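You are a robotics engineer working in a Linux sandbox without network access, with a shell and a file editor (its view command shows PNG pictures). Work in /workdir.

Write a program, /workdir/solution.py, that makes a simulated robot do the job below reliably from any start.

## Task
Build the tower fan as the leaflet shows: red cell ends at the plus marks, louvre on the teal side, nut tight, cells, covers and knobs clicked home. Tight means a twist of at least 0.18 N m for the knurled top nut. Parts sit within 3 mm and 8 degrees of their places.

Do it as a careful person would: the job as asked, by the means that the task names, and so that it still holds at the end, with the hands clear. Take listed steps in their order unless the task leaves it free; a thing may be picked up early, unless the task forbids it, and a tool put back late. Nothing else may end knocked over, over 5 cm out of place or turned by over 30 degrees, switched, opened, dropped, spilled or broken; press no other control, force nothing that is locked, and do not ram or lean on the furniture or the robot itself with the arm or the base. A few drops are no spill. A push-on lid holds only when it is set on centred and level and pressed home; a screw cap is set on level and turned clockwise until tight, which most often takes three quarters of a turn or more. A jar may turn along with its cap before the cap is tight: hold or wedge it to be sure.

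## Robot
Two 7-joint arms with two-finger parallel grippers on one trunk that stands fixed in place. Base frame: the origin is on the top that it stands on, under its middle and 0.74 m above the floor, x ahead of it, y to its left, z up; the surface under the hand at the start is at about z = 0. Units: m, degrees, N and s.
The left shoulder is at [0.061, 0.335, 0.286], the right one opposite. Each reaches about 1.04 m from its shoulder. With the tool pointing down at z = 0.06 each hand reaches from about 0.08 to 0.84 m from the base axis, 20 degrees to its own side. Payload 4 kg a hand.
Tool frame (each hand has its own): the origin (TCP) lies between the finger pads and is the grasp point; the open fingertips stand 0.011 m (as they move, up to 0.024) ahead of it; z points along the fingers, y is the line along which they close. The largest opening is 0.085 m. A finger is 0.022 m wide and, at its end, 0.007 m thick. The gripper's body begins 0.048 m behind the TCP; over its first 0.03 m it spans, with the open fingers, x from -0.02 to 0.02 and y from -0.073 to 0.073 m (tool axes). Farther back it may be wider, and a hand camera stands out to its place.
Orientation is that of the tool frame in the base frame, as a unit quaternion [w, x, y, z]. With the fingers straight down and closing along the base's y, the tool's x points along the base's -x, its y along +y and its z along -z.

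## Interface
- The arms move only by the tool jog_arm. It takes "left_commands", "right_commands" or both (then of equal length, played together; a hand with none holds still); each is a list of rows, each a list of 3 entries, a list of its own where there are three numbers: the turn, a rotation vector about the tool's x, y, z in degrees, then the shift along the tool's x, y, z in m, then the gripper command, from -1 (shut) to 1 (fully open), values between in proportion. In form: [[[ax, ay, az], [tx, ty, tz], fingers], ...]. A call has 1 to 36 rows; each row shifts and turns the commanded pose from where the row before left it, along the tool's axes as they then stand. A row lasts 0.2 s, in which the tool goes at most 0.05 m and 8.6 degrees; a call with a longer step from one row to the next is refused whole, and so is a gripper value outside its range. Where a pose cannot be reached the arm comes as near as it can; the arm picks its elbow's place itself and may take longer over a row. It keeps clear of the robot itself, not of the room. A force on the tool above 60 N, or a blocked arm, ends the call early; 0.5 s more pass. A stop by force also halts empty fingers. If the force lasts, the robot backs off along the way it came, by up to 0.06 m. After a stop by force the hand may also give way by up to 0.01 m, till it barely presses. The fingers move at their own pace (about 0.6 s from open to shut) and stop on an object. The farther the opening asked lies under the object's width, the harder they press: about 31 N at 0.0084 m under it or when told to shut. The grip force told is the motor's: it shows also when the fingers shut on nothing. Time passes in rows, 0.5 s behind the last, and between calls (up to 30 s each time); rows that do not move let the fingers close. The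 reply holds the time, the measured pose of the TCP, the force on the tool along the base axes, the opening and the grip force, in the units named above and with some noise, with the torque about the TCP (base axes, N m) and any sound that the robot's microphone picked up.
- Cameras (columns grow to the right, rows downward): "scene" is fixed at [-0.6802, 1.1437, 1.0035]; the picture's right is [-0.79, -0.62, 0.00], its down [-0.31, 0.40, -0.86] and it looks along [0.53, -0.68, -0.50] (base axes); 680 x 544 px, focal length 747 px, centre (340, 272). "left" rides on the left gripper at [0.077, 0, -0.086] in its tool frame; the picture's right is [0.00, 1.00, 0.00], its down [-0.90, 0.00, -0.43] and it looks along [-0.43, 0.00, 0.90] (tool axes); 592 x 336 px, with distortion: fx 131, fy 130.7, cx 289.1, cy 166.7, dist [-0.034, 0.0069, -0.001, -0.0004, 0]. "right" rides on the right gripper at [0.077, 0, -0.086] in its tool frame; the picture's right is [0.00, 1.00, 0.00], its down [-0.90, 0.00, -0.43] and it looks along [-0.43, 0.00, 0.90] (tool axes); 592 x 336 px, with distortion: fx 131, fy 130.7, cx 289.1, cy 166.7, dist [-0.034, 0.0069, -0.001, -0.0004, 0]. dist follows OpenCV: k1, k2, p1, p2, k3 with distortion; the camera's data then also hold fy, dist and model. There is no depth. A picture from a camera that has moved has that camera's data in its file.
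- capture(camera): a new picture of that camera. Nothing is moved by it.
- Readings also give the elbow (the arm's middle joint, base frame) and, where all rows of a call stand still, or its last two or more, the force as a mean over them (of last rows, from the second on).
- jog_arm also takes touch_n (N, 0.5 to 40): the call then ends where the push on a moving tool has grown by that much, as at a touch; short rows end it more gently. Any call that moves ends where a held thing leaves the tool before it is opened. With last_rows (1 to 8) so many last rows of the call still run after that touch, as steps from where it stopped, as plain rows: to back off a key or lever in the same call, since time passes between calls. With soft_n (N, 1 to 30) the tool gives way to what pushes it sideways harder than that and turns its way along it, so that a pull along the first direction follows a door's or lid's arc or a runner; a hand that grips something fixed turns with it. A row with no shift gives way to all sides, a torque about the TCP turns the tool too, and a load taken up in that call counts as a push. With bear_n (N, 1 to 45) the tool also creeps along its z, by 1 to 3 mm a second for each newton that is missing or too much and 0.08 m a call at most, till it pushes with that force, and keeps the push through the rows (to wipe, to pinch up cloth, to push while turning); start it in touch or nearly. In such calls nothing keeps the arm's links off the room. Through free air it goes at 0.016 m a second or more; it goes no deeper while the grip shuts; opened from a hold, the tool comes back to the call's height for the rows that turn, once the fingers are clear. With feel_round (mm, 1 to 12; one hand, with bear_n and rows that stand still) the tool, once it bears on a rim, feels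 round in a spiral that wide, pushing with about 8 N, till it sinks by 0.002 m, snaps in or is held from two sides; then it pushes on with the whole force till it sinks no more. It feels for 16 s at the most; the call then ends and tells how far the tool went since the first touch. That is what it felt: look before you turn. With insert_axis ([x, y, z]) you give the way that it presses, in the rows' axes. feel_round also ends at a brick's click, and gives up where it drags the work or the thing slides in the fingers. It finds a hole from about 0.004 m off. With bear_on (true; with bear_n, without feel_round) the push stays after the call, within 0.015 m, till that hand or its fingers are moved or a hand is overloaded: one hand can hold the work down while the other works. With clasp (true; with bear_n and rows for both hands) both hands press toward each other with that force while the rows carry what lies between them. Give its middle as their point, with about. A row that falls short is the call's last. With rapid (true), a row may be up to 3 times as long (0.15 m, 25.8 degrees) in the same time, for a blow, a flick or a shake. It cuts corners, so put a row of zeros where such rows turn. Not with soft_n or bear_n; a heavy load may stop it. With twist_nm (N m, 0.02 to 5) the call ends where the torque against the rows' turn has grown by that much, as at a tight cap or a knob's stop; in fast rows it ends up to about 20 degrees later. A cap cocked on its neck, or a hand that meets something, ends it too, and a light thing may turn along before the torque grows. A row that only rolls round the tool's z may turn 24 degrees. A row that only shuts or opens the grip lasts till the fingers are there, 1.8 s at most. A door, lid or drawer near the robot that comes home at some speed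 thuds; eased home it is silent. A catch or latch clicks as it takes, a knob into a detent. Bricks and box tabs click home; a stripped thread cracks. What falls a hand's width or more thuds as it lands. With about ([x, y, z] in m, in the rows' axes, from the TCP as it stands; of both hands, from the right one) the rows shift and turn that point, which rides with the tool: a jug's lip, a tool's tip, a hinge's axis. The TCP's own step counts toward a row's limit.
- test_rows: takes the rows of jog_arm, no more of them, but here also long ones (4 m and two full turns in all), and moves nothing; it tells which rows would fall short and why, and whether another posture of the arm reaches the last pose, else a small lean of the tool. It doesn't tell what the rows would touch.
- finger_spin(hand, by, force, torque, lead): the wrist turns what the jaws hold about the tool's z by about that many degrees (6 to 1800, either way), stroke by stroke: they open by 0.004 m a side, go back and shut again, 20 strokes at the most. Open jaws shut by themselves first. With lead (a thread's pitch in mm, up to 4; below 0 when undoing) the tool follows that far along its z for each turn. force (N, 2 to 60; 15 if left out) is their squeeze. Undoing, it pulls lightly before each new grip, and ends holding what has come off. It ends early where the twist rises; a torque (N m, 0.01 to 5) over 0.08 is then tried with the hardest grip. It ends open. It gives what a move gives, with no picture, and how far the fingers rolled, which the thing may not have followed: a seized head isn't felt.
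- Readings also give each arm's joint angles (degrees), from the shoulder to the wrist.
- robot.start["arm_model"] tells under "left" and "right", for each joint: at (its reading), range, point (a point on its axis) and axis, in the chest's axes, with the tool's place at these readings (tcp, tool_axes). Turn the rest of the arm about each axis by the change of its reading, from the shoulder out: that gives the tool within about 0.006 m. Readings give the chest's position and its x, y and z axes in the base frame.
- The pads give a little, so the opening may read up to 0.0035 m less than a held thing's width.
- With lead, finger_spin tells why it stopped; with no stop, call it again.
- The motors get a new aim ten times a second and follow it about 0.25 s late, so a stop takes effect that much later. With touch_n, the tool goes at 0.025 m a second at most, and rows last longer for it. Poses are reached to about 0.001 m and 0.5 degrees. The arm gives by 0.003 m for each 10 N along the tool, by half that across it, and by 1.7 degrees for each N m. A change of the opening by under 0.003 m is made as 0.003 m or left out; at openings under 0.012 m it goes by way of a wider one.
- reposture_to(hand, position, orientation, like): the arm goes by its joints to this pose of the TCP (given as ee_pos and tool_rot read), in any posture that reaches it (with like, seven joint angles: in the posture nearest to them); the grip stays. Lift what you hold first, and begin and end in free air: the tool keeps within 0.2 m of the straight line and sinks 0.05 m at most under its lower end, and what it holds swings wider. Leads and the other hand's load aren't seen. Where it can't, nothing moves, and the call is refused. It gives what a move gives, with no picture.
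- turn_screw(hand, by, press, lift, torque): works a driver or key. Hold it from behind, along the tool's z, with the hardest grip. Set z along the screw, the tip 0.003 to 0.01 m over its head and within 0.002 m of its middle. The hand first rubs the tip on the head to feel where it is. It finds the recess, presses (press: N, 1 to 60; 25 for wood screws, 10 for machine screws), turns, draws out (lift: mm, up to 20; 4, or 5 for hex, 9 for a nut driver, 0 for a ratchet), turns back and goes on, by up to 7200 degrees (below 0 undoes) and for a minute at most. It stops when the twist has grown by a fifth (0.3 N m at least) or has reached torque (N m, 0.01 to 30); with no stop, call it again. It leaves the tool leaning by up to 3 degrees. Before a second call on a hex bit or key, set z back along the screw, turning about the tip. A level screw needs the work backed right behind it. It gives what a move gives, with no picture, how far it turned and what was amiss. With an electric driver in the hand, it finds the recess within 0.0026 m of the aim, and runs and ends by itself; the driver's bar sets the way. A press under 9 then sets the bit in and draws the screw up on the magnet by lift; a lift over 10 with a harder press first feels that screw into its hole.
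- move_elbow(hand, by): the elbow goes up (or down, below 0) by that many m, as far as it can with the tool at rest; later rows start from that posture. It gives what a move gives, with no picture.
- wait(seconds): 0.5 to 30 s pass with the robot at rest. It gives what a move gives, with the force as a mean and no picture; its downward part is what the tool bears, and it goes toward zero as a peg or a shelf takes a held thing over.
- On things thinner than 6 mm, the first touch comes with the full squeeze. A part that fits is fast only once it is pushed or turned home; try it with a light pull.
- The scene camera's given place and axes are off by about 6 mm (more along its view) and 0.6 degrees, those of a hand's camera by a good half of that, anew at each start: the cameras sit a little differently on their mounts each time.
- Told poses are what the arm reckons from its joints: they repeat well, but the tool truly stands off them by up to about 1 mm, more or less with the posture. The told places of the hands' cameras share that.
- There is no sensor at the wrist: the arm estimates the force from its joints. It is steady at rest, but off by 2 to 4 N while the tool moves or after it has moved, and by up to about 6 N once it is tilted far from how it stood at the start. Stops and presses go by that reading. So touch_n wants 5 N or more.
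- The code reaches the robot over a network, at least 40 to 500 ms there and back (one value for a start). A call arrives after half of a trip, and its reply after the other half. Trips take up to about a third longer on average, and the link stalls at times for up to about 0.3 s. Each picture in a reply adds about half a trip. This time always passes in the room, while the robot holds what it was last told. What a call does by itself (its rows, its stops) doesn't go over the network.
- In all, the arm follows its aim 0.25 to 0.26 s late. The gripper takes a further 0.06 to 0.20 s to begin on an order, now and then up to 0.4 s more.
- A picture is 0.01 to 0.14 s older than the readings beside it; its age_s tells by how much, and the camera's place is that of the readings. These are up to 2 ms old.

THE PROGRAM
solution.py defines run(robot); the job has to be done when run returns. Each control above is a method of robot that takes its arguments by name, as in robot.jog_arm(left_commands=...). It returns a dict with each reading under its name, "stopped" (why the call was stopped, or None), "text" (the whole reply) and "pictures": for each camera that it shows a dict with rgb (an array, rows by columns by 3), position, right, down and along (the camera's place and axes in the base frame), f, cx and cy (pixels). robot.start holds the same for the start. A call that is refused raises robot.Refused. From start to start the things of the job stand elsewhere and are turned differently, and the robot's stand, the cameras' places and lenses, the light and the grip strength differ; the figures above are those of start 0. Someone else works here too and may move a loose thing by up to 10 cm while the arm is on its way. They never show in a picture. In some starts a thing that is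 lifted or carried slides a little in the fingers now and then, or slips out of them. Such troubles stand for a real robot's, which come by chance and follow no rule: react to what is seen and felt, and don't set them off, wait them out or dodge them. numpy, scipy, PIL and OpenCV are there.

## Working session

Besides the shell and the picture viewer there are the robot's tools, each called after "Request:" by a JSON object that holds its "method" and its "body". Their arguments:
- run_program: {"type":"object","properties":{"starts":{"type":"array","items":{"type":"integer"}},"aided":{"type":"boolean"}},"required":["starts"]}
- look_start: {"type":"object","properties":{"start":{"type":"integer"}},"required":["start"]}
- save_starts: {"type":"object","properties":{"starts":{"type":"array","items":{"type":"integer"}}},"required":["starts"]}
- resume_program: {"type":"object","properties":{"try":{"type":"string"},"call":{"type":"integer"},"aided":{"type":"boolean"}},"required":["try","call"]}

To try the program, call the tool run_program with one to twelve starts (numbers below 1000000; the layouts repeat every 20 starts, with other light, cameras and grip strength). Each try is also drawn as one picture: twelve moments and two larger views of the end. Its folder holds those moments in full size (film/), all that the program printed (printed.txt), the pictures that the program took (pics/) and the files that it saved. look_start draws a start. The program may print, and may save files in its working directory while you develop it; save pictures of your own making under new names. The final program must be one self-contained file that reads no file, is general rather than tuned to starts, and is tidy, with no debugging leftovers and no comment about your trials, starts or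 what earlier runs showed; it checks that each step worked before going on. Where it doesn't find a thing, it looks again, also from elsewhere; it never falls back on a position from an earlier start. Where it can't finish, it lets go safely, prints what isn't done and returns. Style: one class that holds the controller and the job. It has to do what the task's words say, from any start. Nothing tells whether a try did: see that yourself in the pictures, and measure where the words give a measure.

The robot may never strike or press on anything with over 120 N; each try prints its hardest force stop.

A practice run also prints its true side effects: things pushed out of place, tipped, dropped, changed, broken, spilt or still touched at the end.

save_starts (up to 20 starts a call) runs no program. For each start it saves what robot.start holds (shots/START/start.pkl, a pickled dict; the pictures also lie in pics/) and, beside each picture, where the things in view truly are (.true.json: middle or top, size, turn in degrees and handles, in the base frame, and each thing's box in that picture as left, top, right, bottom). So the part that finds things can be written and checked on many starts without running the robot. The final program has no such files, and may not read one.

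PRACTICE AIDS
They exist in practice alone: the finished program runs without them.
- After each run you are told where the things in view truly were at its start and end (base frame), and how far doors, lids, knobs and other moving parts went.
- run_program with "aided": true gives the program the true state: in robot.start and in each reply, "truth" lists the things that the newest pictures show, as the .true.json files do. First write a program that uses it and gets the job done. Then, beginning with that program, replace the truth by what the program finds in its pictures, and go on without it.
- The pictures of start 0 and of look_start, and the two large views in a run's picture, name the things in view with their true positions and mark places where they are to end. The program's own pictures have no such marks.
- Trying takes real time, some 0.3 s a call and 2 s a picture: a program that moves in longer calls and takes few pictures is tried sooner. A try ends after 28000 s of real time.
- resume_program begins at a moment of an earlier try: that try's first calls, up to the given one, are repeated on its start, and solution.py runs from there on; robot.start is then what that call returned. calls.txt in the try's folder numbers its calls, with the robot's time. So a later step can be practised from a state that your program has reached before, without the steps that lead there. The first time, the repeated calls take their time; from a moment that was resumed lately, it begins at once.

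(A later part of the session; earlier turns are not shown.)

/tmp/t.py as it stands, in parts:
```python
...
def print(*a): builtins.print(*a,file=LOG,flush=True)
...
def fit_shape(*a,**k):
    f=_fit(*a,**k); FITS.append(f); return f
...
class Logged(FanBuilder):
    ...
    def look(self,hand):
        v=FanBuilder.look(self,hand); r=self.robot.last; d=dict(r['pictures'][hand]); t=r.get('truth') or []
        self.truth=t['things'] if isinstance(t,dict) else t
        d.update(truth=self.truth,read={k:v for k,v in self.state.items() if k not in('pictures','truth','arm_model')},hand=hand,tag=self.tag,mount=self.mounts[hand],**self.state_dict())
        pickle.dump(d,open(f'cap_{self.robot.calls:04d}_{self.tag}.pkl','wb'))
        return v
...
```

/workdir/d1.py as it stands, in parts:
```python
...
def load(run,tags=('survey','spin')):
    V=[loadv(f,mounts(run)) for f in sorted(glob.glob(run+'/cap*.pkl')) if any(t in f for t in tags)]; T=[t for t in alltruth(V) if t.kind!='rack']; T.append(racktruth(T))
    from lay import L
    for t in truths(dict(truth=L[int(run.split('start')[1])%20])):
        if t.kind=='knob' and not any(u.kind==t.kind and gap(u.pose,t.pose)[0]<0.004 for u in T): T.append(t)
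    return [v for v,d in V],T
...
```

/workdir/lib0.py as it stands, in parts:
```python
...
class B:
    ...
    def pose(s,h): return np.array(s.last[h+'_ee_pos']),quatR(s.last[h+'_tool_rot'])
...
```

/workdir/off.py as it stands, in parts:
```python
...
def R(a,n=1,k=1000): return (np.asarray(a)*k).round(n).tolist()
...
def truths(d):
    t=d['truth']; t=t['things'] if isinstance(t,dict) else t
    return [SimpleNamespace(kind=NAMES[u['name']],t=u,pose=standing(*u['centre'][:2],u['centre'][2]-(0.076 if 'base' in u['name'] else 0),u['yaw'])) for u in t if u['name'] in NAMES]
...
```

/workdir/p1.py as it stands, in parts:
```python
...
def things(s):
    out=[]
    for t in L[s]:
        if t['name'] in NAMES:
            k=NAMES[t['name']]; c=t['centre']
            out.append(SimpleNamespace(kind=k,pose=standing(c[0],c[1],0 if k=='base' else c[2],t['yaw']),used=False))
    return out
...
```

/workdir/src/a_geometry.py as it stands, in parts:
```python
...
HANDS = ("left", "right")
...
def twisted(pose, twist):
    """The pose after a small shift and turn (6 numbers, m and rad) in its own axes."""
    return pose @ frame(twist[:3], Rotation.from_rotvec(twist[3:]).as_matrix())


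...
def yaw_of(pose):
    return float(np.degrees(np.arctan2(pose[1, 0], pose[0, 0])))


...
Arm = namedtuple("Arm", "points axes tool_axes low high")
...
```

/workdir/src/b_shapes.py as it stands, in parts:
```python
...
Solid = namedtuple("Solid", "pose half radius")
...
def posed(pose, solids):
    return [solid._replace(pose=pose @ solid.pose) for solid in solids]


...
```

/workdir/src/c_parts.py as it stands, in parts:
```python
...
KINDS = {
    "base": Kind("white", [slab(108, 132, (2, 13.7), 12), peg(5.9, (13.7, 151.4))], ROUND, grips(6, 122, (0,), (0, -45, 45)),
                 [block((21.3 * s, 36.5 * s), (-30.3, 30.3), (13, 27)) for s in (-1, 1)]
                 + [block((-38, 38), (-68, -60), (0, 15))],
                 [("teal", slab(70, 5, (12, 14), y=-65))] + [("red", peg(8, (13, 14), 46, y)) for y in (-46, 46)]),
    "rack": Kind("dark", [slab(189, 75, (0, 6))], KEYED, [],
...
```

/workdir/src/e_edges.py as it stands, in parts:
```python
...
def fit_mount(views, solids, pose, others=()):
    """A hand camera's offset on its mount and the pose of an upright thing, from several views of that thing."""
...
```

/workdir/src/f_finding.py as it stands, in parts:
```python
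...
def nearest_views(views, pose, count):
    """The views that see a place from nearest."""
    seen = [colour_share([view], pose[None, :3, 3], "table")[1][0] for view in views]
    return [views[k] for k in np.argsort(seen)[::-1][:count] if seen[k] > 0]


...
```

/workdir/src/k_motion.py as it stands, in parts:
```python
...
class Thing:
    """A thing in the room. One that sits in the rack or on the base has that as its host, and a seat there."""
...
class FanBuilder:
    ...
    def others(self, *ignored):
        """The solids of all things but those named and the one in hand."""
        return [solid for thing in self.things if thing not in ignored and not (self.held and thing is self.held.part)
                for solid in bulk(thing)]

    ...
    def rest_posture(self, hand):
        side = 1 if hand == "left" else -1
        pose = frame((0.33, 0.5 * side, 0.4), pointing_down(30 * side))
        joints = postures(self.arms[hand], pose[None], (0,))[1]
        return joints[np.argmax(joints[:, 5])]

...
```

```bash
cd /workdir && f(){ cut -c1-220 | sed 's/jog_arm//'; }; awk '/== ring motor/,0' runs/011_start55/log.txt | head -32 | f; grep -h "left the tool\|thud" runs/011_start*/log.txt | f; for s in 41 43 57; do grep -n -B2 -i "refus" runs/011_start$s/calls.txt | head -8 | cut -c1-250; done; tail -3 runs/011_start57/calls.txt | cut -c1-250
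```

```text
== ring motor call 306 clock 645.7 cpu 38
  aim 309 motor [0.64] [0.68] moved [1.3, -1.8, -0.0] err [2.5, 0.2, -0.0] yaw 0 tilt 0.0/0
  grasp right pitch -35 [264.0, 423.0, 9.0]
ring motor: the motor is not between the fingers
  RECOVER 313
  things base(203,-26) rack(349,-236) side(312,-170) side(337,-214) louvre(358,-295) mesh(400,-272) plate(59,-451) drum(421,93) drum(343,345) drum(67,141) knob(259,-387) knob(173,-346) nut(234,-213) motor(303,393) MISSIN
  aim 374 motor [0.68] [0.68] moved [0.7, -1.9, -0.0] err [2.2, -1.0, -0.0] yaw 0 tilt 0.0/0
  grasp right pitch -35 [303.0, 391.0, 9.0]
  hold 383 [0.48, 0.58] 62 moved [-1.8, 0.2, 0.9] [-0.1, -0.2, 0.1] err [-0.3, 0.1, -0.3] yaw 0 tilt 1.1/0
  tower 383 0.64 302 moved [-0.3, 0.4, 0.5] err [0.5, 1.0, -0.4] yaw -0.1 tilt 0.0/0
  hold 386 [0.53, 0.58] 60 moved [-1.6, 0.3, 0.9] [-0.2, 1.0, 0.1] err [-0.7, 0.1, 0.4] yaw 0 tilt 1.6/0
  tower 386 0.65 318 moved [0.2, -0.1, -0.1] err [0.7, 0.9, -0.5] yaw -0.0 tilt 0.0/0
  hold 389 [0.55, 0.59] 59 moved [-1.8, 0.2, 0.8] [-0.2, 0.0, 0.1] err [-0.8, 0.0, 0.6] yaw 0 tilt 1.5/1
  tower 389 0.69 317 moved [-0.3, -0.1, -0.1] err [0.4, 0.8, -0.7] yaw -0.1 tilt 0.0/0
  hold 392 [0.48, 0.57] 64 moved [-1.9, 0.2, 0.2] [-0.1, -2.0, 0.0] err [-0.7, 0.2, 1.2] yaw 0 tilt 2.2/0
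  tower 392 0.67 319 moved [0.1, 0.2, 0.3] err [0.5, 1.0, -0.4] yaw -0.0 tilt 0.0/0
  hold 395 [0.57, 0.62] 60 moved [-1.6, 0.2, 0.8] [-0.2, 1.0, 0.1] err [-0.5, 0.2, -0.2] yaw 0 tilt 3.1/2
  tower 395 0.66 313 moved [-0.0, 0.1, -0.0] err [0.5, 1.1, -0.5] yaw -0.1 tilt 0.0/0
ring motor: the ring motor does not line up
  RECOVER 395
  # 424  {} [334.6, -83.6, 280.1] z 258.5 F [-0.4, -1.1, 0.3] Tz -0.04 w 0.0264 |  heard: thud stopped in row 12 (right hand): the held thing left the tool; the commanded pose is now the measured one
  things base(203,-26) rack(350,-236) side(313,-170) side(337,-214) louvre(358,-295) mesh(400,-272) plate(57,-453) drum(421,93) drum(343,345) drum(67,141) knob(259,-387) knob(174,-346) nut(234,-213) motor(303,391) MISSIN
  hold 454 [0.15, 0.16] 61 moved [-1.6, -0.0, -0.7] [-0.0, -0.5, 0.0] err [-244.8, 114.6, 180.1] yaw 0 tilt 1.7/180
  tower 454 0.64 301 moved [-0.0, 0.3, -0.1] err [0.8, 0.8, -0.6] yaw -0.0 tilt 0.0/0
  hold 457 [0.09, 0.14] 61 moved [0.3, -0.2, 0.1] [0.2, 1.4, -0.1] err [-245.9, 115.4, 155.5] yaw 0 tilt 2.1/180
  tower 457 0.67 318 moved [-0.3, 0.1, -0.0] err [0.5, 0.9, -0.6] yaw -0.1 tilt 0.0/0
  hold 460 [0.05, 0.15] 61 moved [-4.3, 0.1, -3.9] [-0.1, 1.4, 0.1] err [-247.5, 114.1, 163.3] yaw 0 tilt 1.1/180
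  tower 460 0.67 322 moved [0.1, -0.1, -0.0] err [0.6, 0.8, -0.7] yaw -0.0 tilt 0.0/0
  hold 463 [0.18, 0.2] 51 moved [-1.0, -0.2, -0.6] [0.0, 0.1, 0.0] err [-246.9, 114.6, 158.6] yaw 0 tilt 1.4/180
  tower 463 0.67 330 moved [-0.0, 0.0, -0.1] err [0.6, 0.8, -0.8] yaw -0.0 tilt 0.0/0
  hold 466 [0.15, 0.15] 52 moved [-0.6, -0.3, -0.5] [0.0, 0.0, 0.1] err [-246.0, 115.4, 157.2] yaw 0 tilt 1.4/180
  tower 466 0.7 329 moved [0.2, 0.0, 0.3] err [0.7, 0.8, -0.5] yaw -0.1 tilt 0.0/0
  # 109  {} [215.6, -196.2, 207.7] z 188.5 F [-1.1, 2.3, 1.6] Tz 0.01 w 0.0 |  heard: thud stopped in row 9 (left hand): the held thing left the tool; the commanded pose is now the measured one
  # 265 reposture_to {'hand': 'left'} [299.6, 409.8, 280.4] z 263.2 F [-1.3, 0.7, 1.5] Tz 0.1 w 0.0 | heard: thud stopped (left hand): the held thing left the tool; the commanded pose is now the measured one
first cell: the left arm was stopped: stopped (left hand): the held thing left the tool; the commanded pose is now the measured one
  # 424  {} [334.6, -83.6, 280.1] z 258.5 F [-0.4, -1.1, 0.3] Tz -0.04 w 0.0264 |  heard: thud stopped in row 12 (right hand): the held thing left the tool; the commanded pose is now the measured one
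337 773.6 s jog_arm
338 774.0 s capture
339 777.3 s jog_arm
```

```bash
cd /workdir && export OMP_NUM_THREADS=1 OPENBLAS_NUM_THREADS=1 && cat >> off.py <<'E'

def robot_from(f):
    """FanBuilder with the state stored in a capture."""
    src=''.join(open(g).read() for g in sorted(glob.glob('/workdir/src/[k-y]_*.py')))
    if 'FanBuilder' not in globals(): exec(compile(src,'cls','exec'),globals())
    d=pickle.load(open(f,'rb')); s=FanBuilder.__new__(FanBuilder); s.state=d.get('read'); s.arms={h:Arm(*a) for h,a in d['arms'].items()}
    s.things=[Thing(k,p,h,e) for k,p,h,e in d['things']]
    for t in s.things: t.host=None if t.host is None else s.things[t.host]
    s.base=next((t for t in s.things if t.kind=='base'),None); s.room=[Solid(*r) for r in d['room']]; s.walls_seen=d['walls_seen']
    s.held=d['held'] and SimpleNamespace(**dict(d['held'],part=s.things[d['held']['part']]))
    for k in ('bias','aim','jaws','mounts'): setattr(s,k,dict(d[k]))
    s.rng=np.random.default_rng(0); s.rests={h:s.rest_posture(h) for h in HANDS}
    if 'hand' not in d: return s,None,d
    s.robot=SimpleNamespace(capture=lambda camera:dict(pictures={camera:d}))
    return s,s.look(d['hand']),d
E
cat > s8.py <<'E'
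from off import *
fs=sorted(glob.glob('runs/011_start55/cap*.pkl'))[:16]; print([f[-15:-4] for f in fs])
V=[robot_from(f) for f in fs[:12]]; s=V[-1][0]; views=[v for _,v,d in V]
T=[t for t in truths(V[-1][2]) if t.kind=='base'][0]; print(R(s.base.pose[:3,3]),yaw_of(s.base.pose),R(T.pose[:3,3]),T.t['yaw'])
own=nearest_views([v for v in views if v.hand=='right'],s.base.pose,7)
oth=s.others(s.base)+posed(s.base.pose,KINDS['base'].extras)
m,p,sup=fit_mount(own,KINDS['base'].solids,s.base.pose,oth); print(R(m[:3]),R(m[3:],2,57.3),sup,R(p[:3,3]))
own=[v._replace(pose=twisted(v.told,m)) for v in own]
print([(round(f.support,2),f.count) for f in [fit_shape([v],KINDS['base'].solids,p,(0,)*6,oth) for v in own]])
E
python s8.py
```

```text
['0006_survey', '0009_survey', '0013_survey', '0016_survey', '0020_survey', '0023_survey', '0027_survey', '0030_survey', 'p_0034_spin', 'p_0036_spin', 'p_0038_spin', 'p_0040_spin', 'p_0045_spin', 'p_0047_spin', 'p_0049_spin', 'p_0051_spin']
[202.4, -22.0, -0.0] -96.477252659046 [202.0, -27.0, 0.0] -96.0
[3.5, -0.0, -3.5] [-0.34, 0.38, -0.35] 0.46718627840606486 [201.8, -26.6, -0.0]
[(0.81, 171), (0.78, 172), (0.77, 172), (0.83, 174), (0.73, 144), (0.7, 130), (0.46, 86)]
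```

```bash
cd /workdir && ls && wc -l src/*.py && cat build.sh dev.sh && cat src/a_geometry.py src/b_shapes.py
```

```text
__pycache__
build.sh
c1.py
c2.py
c3.py
c4.py
c5.py
cal15L.npy
d1.py
dev.py
dev.sh
e1.py
lay.py
lib0.py
mont.py
off.py
p1.py
p2.py
pics
runs
s1.py
s2.py
s3.py
s4.py
s5.py
s6.py
s7.py
s8.py
shots
solution.py
src
start0
t1.py
t2.py
t3.py
t4.py
t5.py
t6.py
t7.py
t8.py
t9.py
tails
v
  182 src/a_geometry.py
  128 src/b_shapes.py
  104 src/c_parts.py
  138 src/d_planning.py
  226 src/e_edges.py
  172 src/f_finding.py
  160 src/k_motion.py
  155 src/l_sight.py
   52 src/m_plan.py
  100 src/n_handling.py
  132 src/o_job.py
    4 src/z_run.py
 1553 total
#!/bin/bash
cd /workdir; cat src/[a-y]_*.py ${1:-src/z_run.py} > solution.py; python -m py_compile solution.py
#!/bin/bash
cd /workdir; cat tails/log.py tails/${1:-full}.py > /tmp/t.py && ./build.sh /tmp/t.py
import itertools
from collections import namedtuple
from types import SimpleNamespace

import cv2
import numpy as np
from scipy.ndimage import gaussian_filter1d, maximum_filter
from scipy.sparse.csgraph import dijkstra
from scipy.spatial.transform import Rotation

MM = 0.001
HANDS = ("left", "right")
EX, EY, EZ = np.eye(3)


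# ---------------------------------------------------------------- poses

def spin(axis, degrees):
    """Rotation matrix about an axis."""
    return Rotation.from_rotvec(np.radians(degrees) * np.asarray(axis, float)).as_matrix()


def frame(position=(0, 0, 0), rotation=None):
    """4 x 4 pose."""
    pose = np.eye(4)
    pose[:3, 3] = position
    if rotation is not None:
        pose[:3, :3] = rotation
    return pose


def standing(x, y, z=0.0, yaw=0.0):
    """Pose of an upright thing."""
    return frame((x, y, z), spin(EZ, yaw))


def inverse(pose):
    return frame(-pose[:3, :3].T @ pose[:3, 3], pose[:3, :3].T)


def apply(pose, points):
    return np.asarray(points, float) @ pose[:3, :3].T + pose[:3, 3]


def shifted(pose, offset):
    """The pose moved along the base frame's axes."""
    return frame(pose[:3, 3] + offset, pose[:3, :3])


def raised(pose, height):
    return shifted(pose, EZ * height)


def twisted(pose, twist):
    """The pose after a small shift and turn (6 numbers, m and rad) in its own axes."""
    return pose @ frame(twist[:3], Rotation.from_rotvec(twist[3:]).as_matrix())


def rotation_vector(rotation):
    return Rotation.from_matrix(rotation).as_rotvec()


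def gap(a, b):
    """Distance (m) and angle (degrees) between two poses."""
    return (float(np.linalg.norm(a[:3, 3] - b[:3, 3])),
            float(np.degrees(np.linalg.norm(rotation_vector(a[:3, :3].T @ b[:3, :3])))))


def blend(a, b, share):
    turn = Rotation.from_rotvec(share * rotation_vector(a[:3, :3].T @ b[:3, :3])).as_matrix()
    return frame(a[:3, 3] + share * (b[:3, 3] - a[:3, 3]), a[:3, :3] @ turn)


def yaw_of(pose):
    return float(np.degrees(np.arctan2(pose[1, 0], pose[0, 0])))


def tilt_of(pose):
    return float(np.degrees(np.arccos(np.clip(pose[2, 2], -1, 1))))


def pointing_down(yaw, pitch=0.0, roll=0.0):
    """Tool rotation with the camera's side toward `yaw`; a positive pitch lifts the camera's side."""
    return spin(EZ, yaw) @ np.diag([1.0, -1.0, -1.0]) @ spin(EX, roll) @ spin(EY, pitch)


def unit(vector):
    return vector / (np.linalg.norm(vector, axis=-1, keepdims=True) + 1e-12)


# ---------------------------------------------------------------- arm kinematics

Arm = namedtuple("Arm", "points axes tool_axes low high")


def turns(axes, angles):
    """Rotation matrices for a batch of angles (rad) about one axis, or about one axis each."""
    return Rotation.from_rotvec(np.asarray(axes) * angles[:, None]).as_matrix()


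def arm_from_model(model, chest):
    """The told arm, turned back to where all joints read zero."""
    points = np.array(model["point"] + [model["tcp"]], float) + chest
    axes = unit(np.array(model["axis"], float))
    tool = np.array(model["tool_axes"], float).T
    for j, angle in enumerate(model["at"]):
        back = spin(axes[j], -angle)
        points[j + 1:] = (points[j + 1:] - points[j]) @ back.T + points[j]
        axes[j + 1:] = axes[j + 1:] @ back.T
        tool = back @ tool
    limits = np.radians(model["range"])
    return Arm(points, axes, Rotation.from_matrix(tool).as_matrix(), limits[:, 0], limits[:, 1])


def forward(arm, joints):
    """Joint points (the TCP last), joint axes and tool rotation for a batch of postures."""
    count = len(joints)
    points, axes = np.empty((count, 8, 3)), np.empty((count, 7, 3))
    rotation = np.tile(np.eye(3), (count, 1, 1))
    points[:, 0] = arm.points[0]
    for j in range(7):
        axes[:, j] = rotation @ arm.axes[j]
        rotation = rotation @ turns(arm.axes[j], joints[:, j])
        points[:, j + 1] = points[:, j] + rotation @ (arm.points[j + 1] - arm.points[j])
    return points, axes, rotation @ arm.tool_axes


def tool_pose(arm, joints):
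    points, _, rotation = forward(arm, joints[None])
    return frame(points[0, 7], rotation[0])


def follow(arm, joints, poses, rounds=5):
    """Postures next to `joints` that reach `poses`, and which of them truly do."""
    joints = joints.copy()
    for _ in range(rounds + 1):
        points, axes, rotation = forward(arm, joints)
        error = np.hstack([poses[:, :3, 3] - points[:, 7],
                           0.3 * rotation_vector(poses[:, :3, :3] @ rotation.transpose(0, 2, 1))])
        jacobian = np.concatenate([np.cross(axes, points[:, 7:] - points[:, :7]), 0.3 * axes], 2)
        normal = jacobian.transpose(0, 2, 1) @ jacobian + 1e-5 * np.eye(6)
        step = (jacobian @ np.linalg.solve(normal, error[..., None]))[..., 0]
        joints += step * np.minimum(1, 0.4 / (np.abs(step).max(1, keepdims=True) + 1e-9))
    return joints, np.linalg.norm(error, axis=1) < 0.5 * MM


def postures(arm, poses, swivels):
    """Postures for each pose, by elbow swivel and wrist side: the poses' indices and the joints."""
    index, swivel, flip = (a.ravel() for a in np.meshgrid(
        np.arange(len(poses)), np.radians(swivels), (1, -1), indexing="ij"))
    goal = poses[index]
    upper, fore, hand = np.diff(arm.points[[1, 3, 5, 7], 2])
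    reach = goal[:, :3, 3] - hand * goal[:, :3, 2] - (*arm.points[0, :2], arm.points[1, 2])
    length = np.linalg.norm(reach, axis=1).clip(0.2, upper + fore - 1e-4)[:, None]
    toward = unit(reach)
    up = unit(EZ - toward * toward[:, 2:])
    along = (upper ** 2 - fore ** 2 + length ** 2) / (2 * length)
    elbow = toward * along + np.sqrt(upper ** 2 - along ** 2) * (
        np.cos(swivel)[:, None] * up + np.sin(swivel)[:, None] * np.cross(toward, up))
    q = np.zeros((len(goal), 7))
    ahead = np.where((elbow[:, :2] * toward[:, :2]).sum(1) < -0.02, -1, 1)
    q[:, 0] = np.arctan2(ahead * elbow[:, 1], ahead * elbow[:, 0])
    q[:, 1] = ahead * np.arccos(unit(elbow)[:, 2])
    rotation = turns(EZ, q[:, 0]) @ turns(EY, q[:, 1])
    lower = (unit(toward * length - elbow)[:, None] @ rotation)[:, 0]
    q[:, 2], q[:, 3] = np.arctan2(lower[:, 1], lower[:, 0]), np.arccos(lower[:, 2].clip(-1, 1))
    rotation = rotation @ turns(EZ, q[:, 2]) @ turns(EY, q[:, 3])
    wrist = rotation.transpose(0, 2, 1) @ goal[:, :3, :3] @ arm.tool_axes.T
    q[:, 4] = np.arctan2(flip * wrist[:, 1, 2], flip * wrist[:, 0, 2])
    q[:, 5] = flip * np.arccos(wrist[:, 2, 2].clip(-1, 1))
    q[:, 6] = np.arctan2(flip * wrist[:, 2, 1], -flip * wrist[:, 2, 0])
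    q[:, ::2] *= np.sign(arm.axes[::2, 2])
    near = (limit_margin(arm, q) > -0.05) & (np.linalg.norm(reach, axis=1) < upper + fore)
    if not near.any():
        return index[near], q[near]
    q, reached = follow(arm, q[near], goal[near], 4)
    return index[near][reached], q[reached]


def limit_margin(arm, joints):
    return np.minimum(joints - arm.low, arm.high - joints).min(-1)



# ---------------------------------------------------------------- solids

Solid = namedtuple("Solid", "pose half radius")


def block(x, y, z, radius=0.0):
    """A box between the given limits (mm), its upright edges rounded by `radius`."""
    limits = np.sort([x, y, z], axis=1) * MM
    return Solid(frame(limits.mean(1)), np.diff(limits, axis=1)[:, 0] / 2, radius * MM)


def slab(length, width, z, radius=0.0, x=0.0, y=0.0):
    return block((x - length / 2, x + length / 2), (y - width / 2, y + width / 2), z, radius)


def peg(diameter, z, x=0.0, y=0.0):
    return slab(diameter, diameter, z, diameter / 2, x, y)


def tube(a, b, radius):
    """A cylinder from one point to another (m)."""
    a, b = np.asarray(a, float), np.asarray(b, float)
    rotation = Rotation.align_vectors([unit(b - a)], [EZ])[0].as_matrix()
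    return Solid(frame((a + b) / 2, rotation), np.array([radius, radius, np.linalg.norm(b - a) / 2]), radius)


def posed(pose, solids):
    return [solid._replace(pose=pose @ solid.pose) for solid in solids]


def distance(solid, points):
    """Signed distance of points from a solid."""
    local = np.abs((points - solid.pose[:3, 3]) @ solid.pose[:3, :3]) - solid.half
    x, y, z = local[..., 0] + solid.radius, local[..., 1] + solid.radius, local[..., 2]
    flat = np.hypot(x.clip(0), y.clip(0)) + np.maximum(x, y).clip(None, 0) - solid.radius
    return np.hypot(flat.clip(0), z.clip(0)) + np.maximum(flat, z).clip(None, 0)


def clearance(solids, centres, radii, cap=0.03):
    """For each set of spheres (sets x spheres x 3), how far it keeps from the solids, up to `cap`."""
    result = np.full(len(centres), cap)
    if not len(centres):
        return result
    low, high = (centres - radii[:, None]).min(1), (centres + radii[:, None]).max(1)
    for solid in solids:
        middle, extent = solid.pose[:3, 3], np.abs(solid.pose[:3, :3]) @ solid.half + cap
        near = np.flatnonzero(((low < middle + extent) & (high > middle - extent)).all(1) & (result > 0))
        if len(near):
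            result[near] = np.minimum(result[near], (distance(solid, centres[near]) - radii).min(1))
    return result


def beads_in(solids):
    """Spheres (x, y, z, radius) that roughly fill the solids."""
    beads = []
    for solid in solids:
        radius = max(solid.half.min(), 5 * MM)
        spans = [np.linspace(-h, h, int(np.ceil(1.4 * h / radius)) + 1) for h in (solid.half - 0.7 * radius).clip(0)]
        beads += [(*apply(solid.pose, point), radius) for point in itertools.product(*spans)]
    return np.array(beads)


# ---------------------------------------------------------------- the robot's body

WIDEST = 85 * MM
MAST = [peg(112, (0, 100)), block((-115, 86), (-36, 36), (90, 135)), tube((0, 0, 0.12), (-0.15, 0, 0.75), 0.025),
        block((-300, 0), (-130, 130), (700, 950))]
TABLE = block((-2000, 2000), (-2000, 2000), (-200, 0))
UNSEEN_ROOM = [TABLE, block((380, 900), (-900, 900), (0, 185)), block((530, 900), (-900, 900), (0, 275))]


def fingertip(opening):
    """How far the fingertips stand ahead of the TCP."""
    return np.sqrt(0.0575 ** 2 - (opening / 2 - 0.0057) ** 2) - 0.033


def hand_beads(opening):
    """Spheres (x, y, z, radius in the tool's frame) that fill a hand, its camera and its wrist."""
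    half, tip = opening / 2 / MM, fingertip(opening) / MM
    finger = [(x, half + 3.5, tip - 3.5, 3.5) for x in (-8, -2.7, 2.7, 8)]
    finger += [(x, half + 6.5, tip - back, 6.5) for x in (-5, 5) for back in (12, 22, 32)]
    joint, corner = (half + 8, tip - 45), (half + 26, tip - 52)
    finger += [(x, y, z, 8) for x in (-12, 0, 12) for y, z in np.linspace(joint, (13, -70), 3)]
    finger += [(x, y, z, 10) for x in (-5, 5) for y, z in np.linspace(corner, (55 + half / 5, -82), 3)]
    finger += [(0, 20, -86, 21), (0, 42, -90, 15), (-38, 14, -97, 20), (-38, 14, -112, 20),
               (84, 10, -95, 18), (84, 10, -108, 18), (60, 25, -170, 28)]
    middle = [(0, 0, -back, radius) for back, radius in ((112, 41), (145, 44), (185, 46), (225, 46), (265, 46))]
    middle += [(56, 0, -124, 16), (76, 0, -124, 16), (62, 0, -170, 28)]
    return np.array(finger + [(x, -y, z, r) for x, y, z, r in finger] + middle) * MM


def placed_beads(poses, beads):
    return beads[:, :3] @ poses[:, :3, :3].transpose(0, 2, 1) + poses[:, None, :3, 3]


def tool_poses(points, rotation):
    poses = np.tile(np.eye(4), (len(points), 1, 1))
    poses[:, :3, :3], poses[:, :3, 3] = rotation, points[:, 7]
    return poses


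def column(arm):
    return tube(arm.points[0] * (1, 1, 0), arm.points[0] * (1, 1, 0) + 0.3 * EZ, 0.056)


def arm_solids(arm, joints):
    """An arm as an obstacle."""
    points, _, rotation = forward(arm, joints[None])
    ends = [(points[0, a], points[0, b], unit(points[0, b] - points[0, a])) for a, b in ((1, 3), (3, 5), (5, 6))]
    hand = [block((-58, 102), (-50, 50), (-190, -76)), block((-22, 22), (-75, 75), (-95, 25))]
    return ([column(arm)] + [tube(a - 0.05 * way, b + 0.05 * way, 0.056) for a, b, way in ends]
            + posed(frame(points[0, 7], rotation[0]), hand))


def arm_clearance(arm, joints, solids, beads):
    """For each posture, how far the arm and the `beads` that ride on its tool keep from solids and the arm itself."""
    points, _, rotation = forward(arm, joints)
    shoulder, elbow, wrist = points[:, 1:2], points[:, 3:4], points[:, 5:6]
    upper = shoulder + np.linspace(0.42, 1, 5)[:, None] * (elbow - shoulder)
    fore = elbow + np.linspace(0.2, 1, 5)[:, None] * (wrist - elbow)
    hand = placed_beads(tool_poses(points, rotation), beads)
    along = unit(elbow - shoulder)
    share = ((hand - shoulder) * along).sum(2, keepdims=True).clip(0, 0.42)
    own = (np.linalg.norm(hand - shoulder - share * along, axis=2) - beads[:, 3] - 0.056).min(1)
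    links = clearance(solids, np.hstack([upper, fore]), np.full(10, 0.06))
    return np.minimum(np.minimum(own, links), clearance(solids, hand, beads[:, 3]))
```

```bash
cd /workdir && cat src/c_parts.py src/d_planning.py
```

```text
# ---------------------------------------------------------------- the fan's parts
# The base's frame has its origin on the table, x toward the plus marks and the teal strip toward -y.
# Any other part's frame has its origin in the part's middle and z up as the part is built in.

Grip = namedtuple("Grip", "pose width cost")
Kind = namedtuple("Kind", "colour solids turns grips extras spots", defaults=[[], []])
Step = namedtuple("Step", "name kind seat entry slack release push")


def grips(width, low, yaws, pitches, cost=0.0):
    """Grips across `width` (mm) whose pads reach down to `low` (mm over the part's middle)."""
    result = []
    for yaw, pitch in itertools.product(yaws, pitches):
        rotation, lean = pointing_down(yaw, pitch), np.sin(np.radians(pitch))
        tip = spin(EZ, yaw) @ np.array([10 * lean, 0, low + 11 * abs(lean)]) * MM
        pose = frame(tip - rotation[:, 2] * fingertip(width * MM), rotation)
        result.append(Grip(pose, width * MM, cost + (pitch / 60) ** 2))
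    return result


def upright_turns(count):
    return [standing(0, 0, 0, yaw) for yaw in np.arange(count) * 360 / count]


ROUND, TWOFOLD, KEYED = upright_turns(24), upright_turns(2), upright_turns(1)
LENGTHWISE, CROSSWISE = (0, 180), (90, 270)
LEANS = (0, 12, -12, 24, -24, 36, -36, 48, -48, 60)
ROD_LEANS = (0, -35, -42, 55, 62)
PANEL = slab(55, 3, (-58.5, 58.5))
RACKED = [("side", standing(-75 * MM, 0, 65 * MM, 180)), ("side", standing(-25 * MM, 0, 65 * MM))] + [
    (kind, frame((56 * MM, y * MM, 64.5 * MM), spin(EX, -3))) for kind, y in (("louvre", -21), ("mesh", 27))]
KINDS = {
    "base": Kind("white", [slab(108, 132, (2, 13.7), 12), peg(5.9, (13.7, 151.4))], ROUND, grips(6, 122, (0,), (0, -45, 45)),
                 [block((21.3 * s, 36.5 * s), (-30.3, 30.3), (13, 27)) for s in (-1, 1)]
                 + [block((-38, 38), (-68, -60), (0, 15))],
                 [("teal", slab(70, 5, (12, 14), y=-65))] + [("red", peg(8, (13, 14), 46, y)) for y in (-46, 46)]),
    "rack": Kind("dark", [slab(189, 75, (0, 6))], KEYED, [],
                 [slab(24, 44, (6, 24), x=x) for x in (-75, -25)] + [slab(44, 16, (6, 24), 0, 56, y) for y in (-24, 24)]),
    "cell": Kind("green", [tube((-0.0325, 0, 0), (0.0325, 0, 0), 0.0088)], KEYED, grips(18, -7, LENGTHWISE, LEANS + (30, -30)),
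                 spots=[("red", slab(10, 16, (0, 6), x=27))]),
    "cover": Kind("cream", [slab(75, 29, (-11, 11))], TWOFOLD, grips(29, -6, LENGTHWISE, LEANS + (30, -30))),
    "motor": Kind("dark", [peg(40, (-9, 9))], ROUND, grips(40, -4, (0,), ROD_LEANS), spots=[("black", peg(7, (8, 9)))]),
    "drum": Kind("blue", [peg(39, (-16, 16))], ROUND, grips(39, -10, (0,), ROD_LEANS)),
    "side": Kind("white", [slab(10, 54, (-59, 59))], KEYED, grips(54, 30, LENGTHWISE, LEANS)),
    "louvre": Kind("teal", [PANEL], TWOFOLD, grips(55, 38, CROSSWISE, LEANS)),
    "mesh": Kind("pale", [PANEL], TWOFOLD, grips(55, 38, CROSSWISE, LEANS)),
    "plate": Kind("white", [slab(75, 58, (-8.5, 2.2))], TWOFOLD, grips(58, -8, LENGTHWISE, LEANS),
                  [peg(4, (2.2, 11), x) for x in (-25, 25)] + [slab(60, 44, (-11, -8.5))]),
    "nut": Kind("pale", [peg(24.2, (-1.5, 10)), peg(15, (-10, -1.5))], ROUND, grips(25, 0, (0,), LEANS)),
    "knob": Kind("teal", [peg(15.3, (-7, 7))], ROUND, grips(16, -4, (0,), LEANS)),
}


def bulk(thing):
    """All that a thing takes up where it is."""
    return posed(thing.pose, KINDS[thing.kind].solids + KINDS[thing.kind].extras)


def carrying(name, riders):
    """The base or the rack as one shape with the parts (kind and seat) that it carries."""
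    kind = KINDS[name]
    shapes = [(KINDS[rider].colour, posed(seat, KINDS[rider].solids)) for rider, seat in riders]
    return kind._replace(solids=kind.solids + [solid for _, solids in shapes for solid in solids],
                         spots=kind.spots or [(colour, solids[0]) for colour, solids in shapes])


def resting(kind, rotation=None):
    """The pose of a thing that rests on the table at the origin."""
    pose = frame(rotation=rotation)
    low = min(s.pose[2, 3] - np.abs(s.pose[2, :3]) @ s.half for s in posed(pose, kind.solids + kind.extras))
    return raised(pose, -low)


def step(name, kind, place, entry, slack, yaw=0, release=0, push=0):
    """Lengths in mm. A part meets the tower `entry` over its place, and is inside its guides at `slack` over it."""
    return Step(name, kind, standing(*np.multiply(place, MM), yaw), entry * MM, slack * MM, release * MM, push)


CLICK, FIRM = 30, 15
STEPS = [
    step("first cell", "cell", (0, -46.2, 23), 14, 7.5, push=CLICK),
    step("second cell", "cell", (0, 46.2, 23), 14, 7.5, push=CLICK),
    step("first cover", "cover", (0, -46.2, 25), 19, 6, push=CLICK),
    step("second cover", "cover", (0, 46.2, 25), 19, 6, push=CLICK),
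    step("ring motor", "motor", (0, 0, 23), 138, 18, release=10),
    step("first drum", "drum", (0, 0, 48), 120, 8),
    step("second drum", "drum", (0, 0, 80), 88, 8),
    step("third drum", "drum", (0, 0, 112), 56, 8),
    step("first side", "side", (28.8, 0, 73), 13, 5, push=FIRM),
    step("second side", "side", (-28.8, 0, 73), 13, 5, yaw=180, push=FIRM),
    step("louvre", "louvre", (0, -22.2, 72.5), 118, 40, release=24),
    step("mesh", "mesh", (0, 22.2, 72.5), 118, 40, release=24),
    step("top plate", "plate", (0, 0, 137), 24, 3, push=FIRM),
    step("nut", "nut", (0, 0, 149.5), 13, 9.5, release=5),
    step("first knob", "knob", (25, 0, 146.5), 9, 4.5, push=CLICK),
    step("second knob", "knob", (-25, 0, 146.5), 9, 4.5, push=CLICK),
]


def grips_for(step):
    """The grips in which a part can be built in: the nut has to be held along its axis."""
    return [grip for grip in KINDS[step.kind].grips if step.kind != "nut" or grip.pose[2, 2] < -0.999]


# ---------------------------------------------------------------- planning

Way = namedtuple("Way", "poses joints cost")
Plan = namedtuple("Plan", "hand part grip way cost")
JOINT_WEIGHTS = np.array([1.0, 1.0, 0.8, 0.8, 0.5, 0.5, 0.25])
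SWIVELS = (0, -25, 25, -55, 55)
TIGHTEST = 1.0 * MM
HOVER = 0.045
CARRY_HEIGHT = 0.185


def loosened(width):
    """The opening that lets go of a part."""
    return max(width + 6 * MM, 13 * MM)


def gaping(width):
    """The opening with which a part is approached."""
    return min(width + 16 * MM, WIDEST)


def crowding(room):
    return 2 * (1 - room / 0.012).clip(0) ** 2


def best_way(arm, paths, beads, solids, near, bias=0.0):
    """The cheapest of some paths of tool poses (paths x poses x 4 x 4) with the posture at its start, or None."""
    count, length = paths.shape[:2]
    room = clearance(solids, placed_beads(paths.reshape(-1, 4, 4), beads), beads[:, 3]).reshape(count, length).min(1)
    open_paths = np.flatnonzero(room > TIGHTEST)
    if not len(open_paths):
        return None
    index, joints = postures(arm, paths[open_paths, -1], SWIVELS)
    index = open_paths[index]
    cost = (crowding(room) + bias)[index]
    margin, wrist = np.full(len(index), np.inf), np.full(len(index), np.inf)
    for k in reversed(range(length)):
        if not len(index):
            return None
        joints, reached = follow(arm, joints, paths[index, k], 3)
        margin = np.minimum(margin, limit_margin(arm, joints))
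        wrist = np.minimum(wrist, np.minimum(np.abs(joints[:, 5]), joints[:, 3] - 0.2))
        keep = reached & (margin > np.radians(2)) & (wrist > np.radians(6))
        if k in (0, length - 1):
            free = arm_clearance(arm, joints[keep], solids, beads[-1:])
            cost[keep] += np.where(free > 4 * MM, 0.5 * crowding(free / 2.5), np.inf)
            keep &= np.isfinite(cost)
        index, joints, cost, margin, wrist = (a[keep] for a in (index, joints, cost, margin, wrist))
    if not len(index):
        return None
    cost += (1 - margin / np.radians(15)).clip(0) ** 2 + (1 - wrist / np.radians(25)).clip(0) ** 2
    cost += 0.12 * np.linalg.norm((joints - near) * JOINT_WEIGHTS, axis=1) + 0.3 * np.abs(joints[:, 2])
    best = np.argmin(cost)
    return Way(paths[index[best]], joints[best], float(cost[best]))


def line(*corners, spacing=0.02):
    """Poses along straight lines through the corners."""
    poses = [corners[0]]
    for a, b in zip(corners, corners[1:]):
        count = max(1, int(np.ceil(gap(a, b)[0] / spacing - 1e-6)))
        poses += [blend(a, b, (k + 1) / count) for k in range(count)]
    return np.array(poses)


def sweep_is_free(arm, a, b, solids, beads, needed):
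    """Whether the arm can swing straight from one posture to another."""
    joints = np.linspace(a, b, int(np.linalg.norm((b - a) * JOINT_WEIGHTS) / 0.03) + 3)
    tool = forward(arm, joints)[0][:, 7]
    along = unit(tool[-1] - tool[0])
    share = ((tool - tool[0]) @ along).clip(0, np.linalg.norm(tool[-1] - tool[0]))
    if np.linalg.norm(tool - tool[0] - np.outer(share, along), axis=1).max() > 0.15:
        return False
    if tool[:, 2].min() < min(tool[0, 2], tool[-1, 2]) - 0.035:
        return False
    return all(arm_clearance(arm, part, solids, beads).min() > needed for part in (joints[1::4], joints[1:-1]))


def tool_track(arm, a, b):
    """The tool's poses, a row apart, in a straight swing from one posture to another."""
    fine = tool_poses(*forward(arm, np.linspace(a, b, 200))[::2])
    shift = np.linalg.norm(np.diff(fine[:, :3, 3], axis=0), axis=1)
    turn = np.linalg.norm(rotation_vector(fine[:-1, :3, :3].transpose(0, 2, 1) @ fine[1:, :3, :3]), axis=1)
    rows = np.r_[0, np.cumsum(np.maximum(shift / 0.04, np.degrees(turn) / 7))]
    return fine[np.searchsorted(rows, np.linspace(0, rows[-1], int(rows[-1]) + 2)[1:]).clip(0, 199)]


def can_trace(arm, joints, track, end, solids):
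    """Whether the arm, moving its joints as little as it can, follows a track freely and ends near `end`."""
    trace = [joints]
    for pose in track:
        posture, reached = follow(arm, trace[-1][None], pose[None], 3)
        if not reached[0] or np.abs(posture[0] - trace[-1]).max() > 0.3:
            return False
        trace.append(posture[0])
    trace = np.array(trace)
    return (np.abs(trace[-1] - end).max() < np.radians(35) and limit_margin(arm, trace).min() > np.radians(4)
            and arm_clearance(arm, trace, solids, hand_beads(0)[-1:]).min() > 0.01)


def find_route(arm, start, goal, solids, beads, rng):
    """Postures that lead from `start` to `goal` in free straight swings, or None."""
    ends = np.array([start, goal])
    room = np.minimum(arm_clearance(arm, ends, solids, beads), 0.022) - 2 * MM
    if sweep_is_free(arm, start, goal, solids, beads, room.min()):
        return [goal]
    for spread in (0.06, 0.12, 0.2):
        seeds = start + rng.uniform(-0.15, 1.15, (120, 1)).clip(0, 1) * (goal - start)
        seeds += rng.normal(0, 2 * spread, seeds.shape)
        points, _, rotation = forward(arm, seeds)
        poses = tool_poses(points, rotation)
        poses[:, :2, 3] = (poses[:, :2, 3] + rng.normal(0, spread / 2, (120, 2))).clip((-0.2, -0.7), (0.45, 0.7))
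        poses[:, 2, 3] = rng.uniform(0.16, 0.26 + spread, 120)
        nodes = follow(arm, seeds, poses, 4)[0]
        nodes = nodes[limit_margin(arm, nodes) > np.radians(5)]
        nodes = np.vstack([ends, nodes[arm_clearance(arm, nodes, solids, beads) > 0.025]])
        needed = np.r_[room, np.full(len(nodes) - 2, 0.02)]
        length = np.linalg.norm((nodes[:, None] - nodes) * JOINT_WEIGHTS, axis=2) + 0.5
        length[0, 1] = length[1, 0] = np.inf
        checked = set()
        for _ in range(150):
            before = dijkstra(length, indices=1, return_predecessors=True)[1]
            if before[0] < 0:
                break
            path = [0]
            while path[-1] != 1:
                path.append(before[path[-1]])
            for i, j in zip(path, path[1:]):
                if (i, j) not in checked and not sweep_is_free(
                        arm, nodes[i], nodes[j], solids, beads, min(needed[i], needed[j])):
                    length[i, j] = length[j, i] = np.inf
                    break
                checked.add((i, j))
            else:
                return list(nodes[path[1:]])
    return None
```

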